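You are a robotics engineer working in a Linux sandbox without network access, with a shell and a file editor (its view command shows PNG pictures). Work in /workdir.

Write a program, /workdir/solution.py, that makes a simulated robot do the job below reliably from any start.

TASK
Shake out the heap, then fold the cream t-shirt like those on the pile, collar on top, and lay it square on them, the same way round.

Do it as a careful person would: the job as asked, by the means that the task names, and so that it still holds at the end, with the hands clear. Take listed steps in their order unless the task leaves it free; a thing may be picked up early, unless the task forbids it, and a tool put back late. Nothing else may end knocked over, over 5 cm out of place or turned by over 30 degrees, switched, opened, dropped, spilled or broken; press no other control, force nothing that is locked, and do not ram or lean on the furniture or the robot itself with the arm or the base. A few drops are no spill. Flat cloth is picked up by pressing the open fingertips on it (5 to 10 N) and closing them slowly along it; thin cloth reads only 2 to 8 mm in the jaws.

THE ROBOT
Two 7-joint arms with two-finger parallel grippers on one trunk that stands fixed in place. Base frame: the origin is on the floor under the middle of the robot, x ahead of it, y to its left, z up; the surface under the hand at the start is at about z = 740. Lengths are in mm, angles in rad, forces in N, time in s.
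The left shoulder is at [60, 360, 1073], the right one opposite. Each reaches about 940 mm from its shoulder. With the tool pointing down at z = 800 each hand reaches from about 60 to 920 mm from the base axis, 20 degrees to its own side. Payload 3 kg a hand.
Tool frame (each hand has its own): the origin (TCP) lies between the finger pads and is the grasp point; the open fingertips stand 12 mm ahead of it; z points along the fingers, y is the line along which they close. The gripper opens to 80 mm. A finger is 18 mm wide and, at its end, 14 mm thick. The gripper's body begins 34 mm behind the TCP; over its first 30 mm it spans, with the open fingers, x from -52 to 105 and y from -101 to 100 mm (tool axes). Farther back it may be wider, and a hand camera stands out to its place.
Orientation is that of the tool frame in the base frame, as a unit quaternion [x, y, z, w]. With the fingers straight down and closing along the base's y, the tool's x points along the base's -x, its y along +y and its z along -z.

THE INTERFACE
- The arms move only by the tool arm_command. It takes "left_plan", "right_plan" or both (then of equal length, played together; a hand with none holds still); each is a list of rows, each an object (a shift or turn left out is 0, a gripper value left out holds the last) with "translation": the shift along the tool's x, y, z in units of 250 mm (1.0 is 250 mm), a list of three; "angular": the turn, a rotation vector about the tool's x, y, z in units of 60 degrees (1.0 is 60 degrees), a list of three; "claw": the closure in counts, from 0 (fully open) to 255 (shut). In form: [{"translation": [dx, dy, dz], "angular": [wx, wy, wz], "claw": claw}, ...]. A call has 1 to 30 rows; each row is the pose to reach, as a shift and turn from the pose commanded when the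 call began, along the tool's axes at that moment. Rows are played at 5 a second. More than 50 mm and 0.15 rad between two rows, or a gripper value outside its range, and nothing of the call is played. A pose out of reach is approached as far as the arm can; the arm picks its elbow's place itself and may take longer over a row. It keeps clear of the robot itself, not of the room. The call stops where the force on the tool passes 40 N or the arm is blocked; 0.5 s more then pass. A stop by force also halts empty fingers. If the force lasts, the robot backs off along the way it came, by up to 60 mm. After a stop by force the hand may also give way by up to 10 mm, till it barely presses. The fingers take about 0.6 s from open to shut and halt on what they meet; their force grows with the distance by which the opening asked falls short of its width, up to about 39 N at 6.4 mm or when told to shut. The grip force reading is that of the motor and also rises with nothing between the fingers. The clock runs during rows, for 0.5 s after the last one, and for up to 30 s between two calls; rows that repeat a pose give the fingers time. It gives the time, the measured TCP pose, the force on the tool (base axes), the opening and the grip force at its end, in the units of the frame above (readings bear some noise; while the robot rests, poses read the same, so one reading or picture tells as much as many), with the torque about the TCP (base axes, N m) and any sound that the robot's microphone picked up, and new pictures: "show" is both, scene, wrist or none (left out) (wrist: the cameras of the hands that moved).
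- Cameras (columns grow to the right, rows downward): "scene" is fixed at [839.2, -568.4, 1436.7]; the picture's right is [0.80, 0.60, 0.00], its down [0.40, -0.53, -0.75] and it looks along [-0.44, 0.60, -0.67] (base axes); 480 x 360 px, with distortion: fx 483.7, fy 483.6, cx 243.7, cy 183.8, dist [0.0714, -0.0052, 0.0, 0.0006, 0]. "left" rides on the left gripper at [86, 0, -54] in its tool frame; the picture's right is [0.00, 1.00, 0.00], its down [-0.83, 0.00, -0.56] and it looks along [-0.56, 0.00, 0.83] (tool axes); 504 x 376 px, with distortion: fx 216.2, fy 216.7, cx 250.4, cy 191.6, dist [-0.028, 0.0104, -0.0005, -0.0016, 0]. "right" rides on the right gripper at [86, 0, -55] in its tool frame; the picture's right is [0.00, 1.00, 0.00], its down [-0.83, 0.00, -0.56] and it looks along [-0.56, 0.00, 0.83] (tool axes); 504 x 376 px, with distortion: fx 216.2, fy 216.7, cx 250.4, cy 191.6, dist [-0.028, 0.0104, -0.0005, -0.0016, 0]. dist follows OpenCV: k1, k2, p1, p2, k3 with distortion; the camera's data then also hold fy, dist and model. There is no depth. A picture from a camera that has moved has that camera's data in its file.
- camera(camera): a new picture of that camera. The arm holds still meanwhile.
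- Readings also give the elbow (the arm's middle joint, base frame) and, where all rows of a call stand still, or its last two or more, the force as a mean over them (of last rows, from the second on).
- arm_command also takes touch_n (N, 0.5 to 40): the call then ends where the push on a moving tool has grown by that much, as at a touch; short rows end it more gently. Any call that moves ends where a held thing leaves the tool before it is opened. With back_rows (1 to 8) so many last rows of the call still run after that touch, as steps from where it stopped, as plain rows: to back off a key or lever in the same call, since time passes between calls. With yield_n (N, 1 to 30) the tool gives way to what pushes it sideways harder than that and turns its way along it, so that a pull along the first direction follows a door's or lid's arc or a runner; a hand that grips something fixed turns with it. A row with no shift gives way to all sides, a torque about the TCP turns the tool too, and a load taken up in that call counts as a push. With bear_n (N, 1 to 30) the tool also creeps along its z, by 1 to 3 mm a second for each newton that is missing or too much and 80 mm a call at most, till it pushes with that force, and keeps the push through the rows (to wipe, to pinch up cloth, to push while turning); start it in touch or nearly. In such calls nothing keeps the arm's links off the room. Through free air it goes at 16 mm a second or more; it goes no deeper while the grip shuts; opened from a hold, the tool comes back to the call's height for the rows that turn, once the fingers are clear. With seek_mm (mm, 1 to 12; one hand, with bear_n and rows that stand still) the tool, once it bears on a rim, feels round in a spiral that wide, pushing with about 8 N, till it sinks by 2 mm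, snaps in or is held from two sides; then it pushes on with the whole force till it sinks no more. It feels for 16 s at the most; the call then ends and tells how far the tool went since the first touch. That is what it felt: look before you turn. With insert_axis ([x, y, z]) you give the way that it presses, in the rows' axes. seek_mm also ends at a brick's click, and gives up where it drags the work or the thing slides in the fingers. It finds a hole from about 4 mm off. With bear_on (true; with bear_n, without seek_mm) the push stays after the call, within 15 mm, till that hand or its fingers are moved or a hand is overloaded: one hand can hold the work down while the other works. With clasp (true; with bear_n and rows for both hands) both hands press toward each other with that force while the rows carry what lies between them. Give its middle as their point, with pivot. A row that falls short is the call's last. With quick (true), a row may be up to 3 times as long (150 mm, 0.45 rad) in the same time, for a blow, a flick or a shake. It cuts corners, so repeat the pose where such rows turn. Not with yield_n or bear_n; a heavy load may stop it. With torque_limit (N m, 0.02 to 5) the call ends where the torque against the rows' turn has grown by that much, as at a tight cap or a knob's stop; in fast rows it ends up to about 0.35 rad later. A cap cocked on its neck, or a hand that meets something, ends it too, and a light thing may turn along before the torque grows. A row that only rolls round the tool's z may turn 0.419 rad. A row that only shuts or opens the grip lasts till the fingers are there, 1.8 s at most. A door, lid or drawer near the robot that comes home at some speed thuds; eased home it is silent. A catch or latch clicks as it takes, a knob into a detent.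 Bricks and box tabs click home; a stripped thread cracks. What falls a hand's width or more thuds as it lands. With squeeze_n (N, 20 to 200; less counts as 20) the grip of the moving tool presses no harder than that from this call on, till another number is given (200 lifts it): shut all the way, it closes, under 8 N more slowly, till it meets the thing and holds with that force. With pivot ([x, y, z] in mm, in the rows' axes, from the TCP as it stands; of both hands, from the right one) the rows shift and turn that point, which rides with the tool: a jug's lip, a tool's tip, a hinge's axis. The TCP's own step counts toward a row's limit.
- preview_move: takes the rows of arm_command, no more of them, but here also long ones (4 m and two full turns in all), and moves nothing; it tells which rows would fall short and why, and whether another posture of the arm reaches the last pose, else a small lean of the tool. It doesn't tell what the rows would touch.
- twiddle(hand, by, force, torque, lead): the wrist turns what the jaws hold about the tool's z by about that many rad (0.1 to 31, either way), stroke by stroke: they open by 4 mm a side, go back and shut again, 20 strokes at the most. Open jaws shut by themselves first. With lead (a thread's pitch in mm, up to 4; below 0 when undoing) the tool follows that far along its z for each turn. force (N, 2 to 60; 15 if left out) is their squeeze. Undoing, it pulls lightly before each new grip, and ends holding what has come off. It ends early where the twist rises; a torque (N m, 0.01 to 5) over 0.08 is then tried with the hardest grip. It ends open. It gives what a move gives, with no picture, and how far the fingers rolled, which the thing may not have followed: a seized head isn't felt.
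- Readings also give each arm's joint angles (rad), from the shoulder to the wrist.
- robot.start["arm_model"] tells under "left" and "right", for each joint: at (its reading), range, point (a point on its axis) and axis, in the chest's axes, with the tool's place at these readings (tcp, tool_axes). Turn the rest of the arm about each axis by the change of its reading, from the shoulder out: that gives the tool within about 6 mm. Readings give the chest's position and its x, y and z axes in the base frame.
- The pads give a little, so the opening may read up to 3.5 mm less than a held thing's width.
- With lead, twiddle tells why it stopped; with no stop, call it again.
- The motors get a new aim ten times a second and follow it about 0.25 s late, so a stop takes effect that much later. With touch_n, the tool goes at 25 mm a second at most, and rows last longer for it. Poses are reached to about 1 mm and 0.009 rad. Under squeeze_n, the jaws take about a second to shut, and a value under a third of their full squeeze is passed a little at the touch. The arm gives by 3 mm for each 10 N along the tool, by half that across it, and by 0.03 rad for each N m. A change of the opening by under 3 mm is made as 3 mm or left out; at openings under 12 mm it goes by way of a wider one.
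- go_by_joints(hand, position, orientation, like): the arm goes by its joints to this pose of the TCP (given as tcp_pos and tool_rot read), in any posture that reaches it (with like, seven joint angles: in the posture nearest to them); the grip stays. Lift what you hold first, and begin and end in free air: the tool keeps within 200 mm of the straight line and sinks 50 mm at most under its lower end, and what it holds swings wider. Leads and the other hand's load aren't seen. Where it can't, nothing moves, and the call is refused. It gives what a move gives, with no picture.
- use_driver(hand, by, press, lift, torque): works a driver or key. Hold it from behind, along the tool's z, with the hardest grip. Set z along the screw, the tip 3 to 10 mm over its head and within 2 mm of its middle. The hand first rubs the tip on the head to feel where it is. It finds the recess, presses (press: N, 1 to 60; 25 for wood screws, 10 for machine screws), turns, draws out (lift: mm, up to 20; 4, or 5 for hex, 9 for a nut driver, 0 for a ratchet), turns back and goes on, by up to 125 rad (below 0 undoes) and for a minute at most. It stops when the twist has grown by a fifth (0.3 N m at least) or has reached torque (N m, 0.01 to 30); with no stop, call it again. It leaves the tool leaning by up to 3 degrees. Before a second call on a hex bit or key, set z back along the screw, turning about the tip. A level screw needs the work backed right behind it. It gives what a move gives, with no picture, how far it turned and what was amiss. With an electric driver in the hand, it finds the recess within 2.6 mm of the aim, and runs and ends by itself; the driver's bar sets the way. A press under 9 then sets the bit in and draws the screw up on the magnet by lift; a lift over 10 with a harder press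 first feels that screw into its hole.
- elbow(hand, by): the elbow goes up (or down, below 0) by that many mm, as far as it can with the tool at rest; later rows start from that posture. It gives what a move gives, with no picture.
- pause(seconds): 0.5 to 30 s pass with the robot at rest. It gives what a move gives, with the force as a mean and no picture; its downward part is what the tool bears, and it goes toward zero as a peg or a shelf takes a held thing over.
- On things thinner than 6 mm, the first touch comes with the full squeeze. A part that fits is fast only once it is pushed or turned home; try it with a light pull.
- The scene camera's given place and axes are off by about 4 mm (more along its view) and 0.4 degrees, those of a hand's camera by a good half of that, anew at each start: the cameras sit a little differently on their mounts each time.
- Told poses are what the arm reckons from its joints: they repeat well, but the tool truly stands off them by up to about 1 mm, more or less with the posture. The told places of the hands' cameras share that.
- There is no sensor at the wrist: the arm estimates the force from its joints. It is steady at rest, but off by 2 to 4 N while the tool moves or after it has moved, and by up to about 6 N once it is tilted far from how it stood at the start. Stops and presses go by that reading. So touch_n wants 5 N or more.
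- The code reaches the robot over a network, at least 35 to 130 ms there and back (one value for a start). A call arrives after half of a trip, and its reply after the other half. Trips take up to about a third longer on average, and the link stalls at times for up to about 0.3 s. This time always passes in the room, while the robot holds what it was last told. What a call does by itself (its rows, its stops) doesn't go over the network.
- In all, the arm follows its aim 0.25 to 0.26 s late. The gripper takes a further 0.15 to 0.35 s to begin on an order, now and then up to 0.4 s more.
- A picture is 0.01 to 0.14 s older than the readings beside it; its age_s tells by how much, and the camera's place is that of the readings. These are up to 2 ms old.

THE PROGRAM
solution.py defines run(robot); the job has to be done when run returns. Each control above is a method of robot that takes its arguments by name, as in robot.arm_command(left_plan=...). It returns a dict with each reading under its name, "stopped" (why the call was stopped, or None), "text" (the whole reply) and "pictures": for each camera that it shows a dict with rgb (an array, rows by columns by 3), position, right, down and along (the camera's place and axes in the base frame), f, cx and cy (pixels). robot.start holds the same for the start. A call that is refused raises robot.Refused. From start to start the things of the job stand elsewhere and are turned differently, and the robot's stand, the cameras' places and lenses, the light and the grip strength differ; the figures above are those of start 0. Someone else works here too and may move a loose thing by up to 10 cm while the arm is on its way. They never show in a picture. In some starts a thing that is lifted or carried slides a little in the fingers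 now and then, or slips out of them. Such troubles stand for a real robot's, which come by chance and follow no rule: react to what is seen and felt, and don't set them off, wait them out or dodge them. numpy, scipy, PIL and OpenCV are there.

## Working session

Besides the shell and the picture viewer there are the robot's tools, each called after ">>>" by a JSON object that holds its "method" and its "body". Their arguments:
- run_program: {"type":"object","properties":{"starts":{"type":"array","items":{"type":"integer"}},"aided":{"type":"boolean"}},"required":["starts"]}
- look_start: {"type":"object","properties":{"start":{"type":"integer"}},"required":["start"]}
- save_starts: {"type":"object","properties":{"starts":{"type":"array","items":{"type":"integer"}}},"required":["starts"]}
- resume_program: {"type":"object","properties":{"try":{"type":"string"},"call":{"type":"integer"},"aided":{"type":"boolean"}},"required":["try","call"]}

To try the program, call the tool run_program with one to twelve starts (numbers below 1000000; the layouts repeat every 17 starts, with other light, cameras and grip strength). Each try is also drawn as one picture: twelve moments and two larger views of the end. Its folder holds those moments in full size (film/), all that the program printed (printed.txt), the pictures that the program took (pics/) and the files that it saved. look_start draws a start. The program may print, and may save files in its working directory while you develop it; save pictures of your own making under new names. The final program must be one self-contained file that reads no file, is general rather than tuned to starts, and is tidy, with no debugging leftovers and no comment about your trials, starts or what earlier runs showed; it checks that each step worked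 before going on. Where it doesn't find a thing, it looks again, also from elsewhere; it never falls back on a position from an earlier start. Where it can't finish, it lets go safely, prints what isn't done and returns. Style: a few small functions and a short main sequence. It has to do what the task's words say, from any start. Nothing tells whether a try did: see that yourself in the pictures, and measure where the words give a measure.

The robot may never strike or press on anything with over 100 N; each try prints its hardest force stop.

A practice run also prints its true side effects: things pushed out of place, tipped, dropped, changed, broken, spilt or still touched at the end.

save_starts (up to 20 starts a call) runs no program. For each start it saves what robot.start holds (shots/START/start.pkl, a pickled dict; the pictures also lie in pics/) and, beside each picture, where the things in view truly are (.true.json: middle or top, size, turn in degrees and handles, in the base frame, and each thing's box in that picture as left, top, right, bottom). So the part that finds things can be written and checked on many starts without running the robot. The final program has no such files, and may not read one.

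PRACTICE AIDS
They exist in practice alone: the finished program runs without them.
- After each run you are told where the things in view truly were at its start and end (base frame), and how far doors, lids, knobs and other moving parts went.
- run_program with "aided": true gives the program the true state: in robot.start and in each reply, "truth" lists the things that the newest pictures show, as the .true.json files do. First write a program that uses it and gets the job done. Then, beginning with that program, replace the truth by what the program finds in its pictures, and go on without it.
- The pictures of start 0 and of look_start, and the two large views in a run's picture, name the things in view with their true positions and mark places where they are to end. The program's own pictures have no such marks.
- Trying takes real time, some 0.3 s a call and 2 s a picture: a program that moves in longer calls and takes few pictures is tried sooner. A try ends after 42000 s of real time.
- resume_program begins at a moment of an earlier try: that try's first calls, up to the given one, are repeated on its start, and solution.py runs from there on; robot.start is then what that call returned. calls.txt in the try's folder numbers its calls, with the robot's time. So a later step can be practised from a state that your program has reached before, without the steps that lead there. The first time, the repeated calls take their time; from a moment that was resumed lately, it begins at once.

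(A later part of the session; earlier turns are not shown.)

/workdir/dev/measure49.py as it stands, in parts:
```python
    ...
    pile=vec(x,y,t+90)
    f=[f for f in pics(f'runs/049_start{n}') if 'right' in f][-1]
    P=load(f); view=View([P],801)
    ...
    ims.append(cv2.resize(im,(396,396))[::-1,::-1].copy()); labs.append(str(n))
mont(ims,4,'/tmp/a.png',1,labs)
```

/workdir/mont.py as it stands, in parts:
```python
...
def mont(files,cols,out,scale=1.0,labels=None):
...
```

```bash
cd /workdir && python - <<'EOF'
s=open('dev/measure49.py').read().split('\n')
s[1]="END={334:(592,-210,-74),335:(485,-545,-113),336:(419,-190,-108),337:(544,-327,-78),338:(552,-161,-105)}"
s[2]="SH={334:(597,-214),335:(488,-542),336:(417,-191),337:(540,-331),338:(554,-161)}"
s[3]="NECK={334:(714,-179),335:(600,-583),336:(534,-233),337:(658,-313),338:(674,-183)}"
open('dev/measure50.py','w').write('\n'.join(s).replace('runs/049_','runs/050_').replace("mont(ims,4,","mont(ims,3,"))
EOF
python dev/measure50.py; for s in $(seq 334 338); do echo "$s: $(cat runs/050_start$s/printed.txt)"; done; cmp solution.py runs/050_start338/solution.py && cmp solution.py runs/049_start322/solution.py && echo "solution.py is the tested file"; grep -nE 'open\(|imread|imwrite|np\.(load|save)|truth|pickle' solution.py || echo "no file access or truth"
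```

```text
334 size 226 x 237 turn 1.9 seen middle (u,v) -6 -7 | true middle -5 -4 | neck -4 -126 | outline beyond pile edges: left 2 right 10 collar 8 near -10
335 size 224 x 237 turn -3.6 seen middle (u,v) 6 -3 | true middle 4 -2 | neck 10 -121 | outline beyond pile edges: left 8 right 3 collar -1 near -4
336 size 226 x 232 turn -0.1 seen middle (u,v) -2 -3 | true middle -2 2 | neck -5 -123 | outline beyond pile edges: left 3 right 8 collar 1 near -8
337 size 224 x 237 turn -4.1 seen middle (u,v) -5 5 | true middle -3 5 | neck -10 -114 | outline beyond pile edges: left -5 right 15 collar -2 near 2
338 size 210 x 237 turn -0.7 seen middle (u,v) -2 -7 | true middle 1 -2 | neck 10 -124 | outline beyond pile edges: left -5 right 0 collar 8 near -11
334: The shirt lies folded on the pile.
335: The shirt lies folded on the pile.
336: The shirt lies folded on the pile.
337: The shirt lies folded on the pile.
338: The shirt lies folded on the pile.
solution.py is the tested file
no file access or truth
```

View /tmp/a.png

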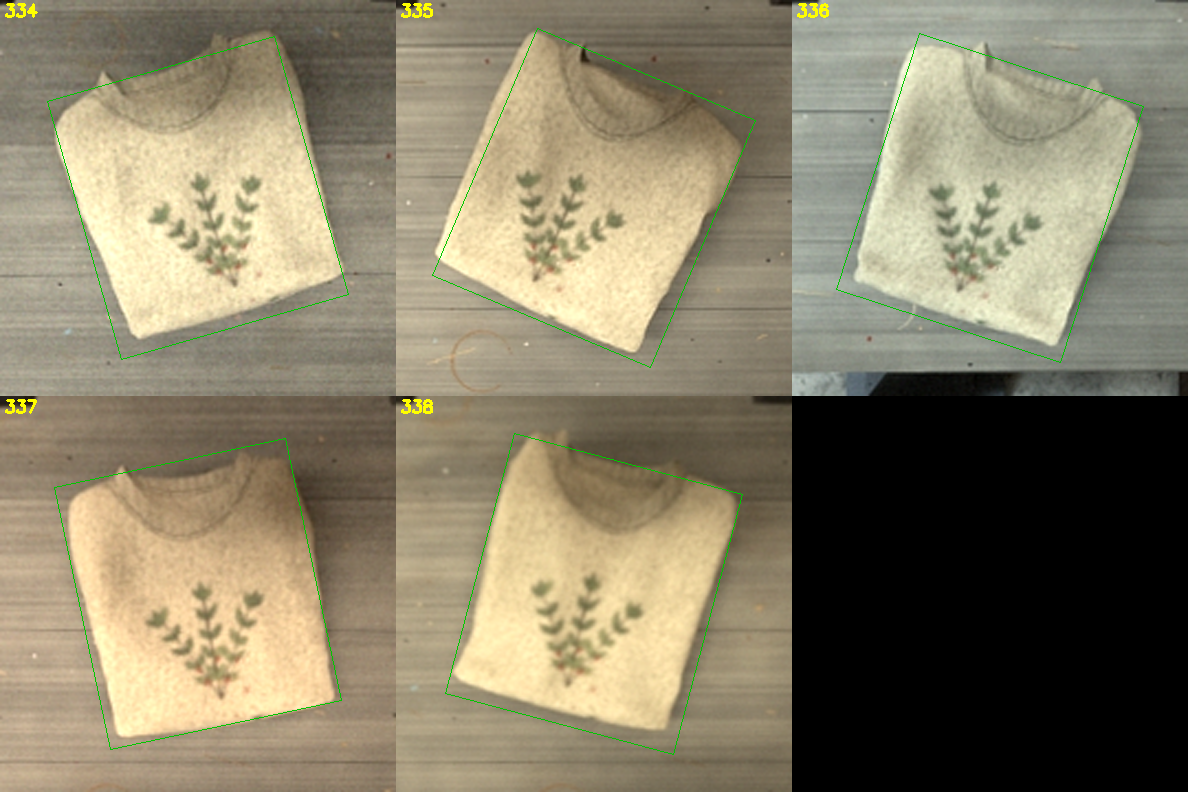

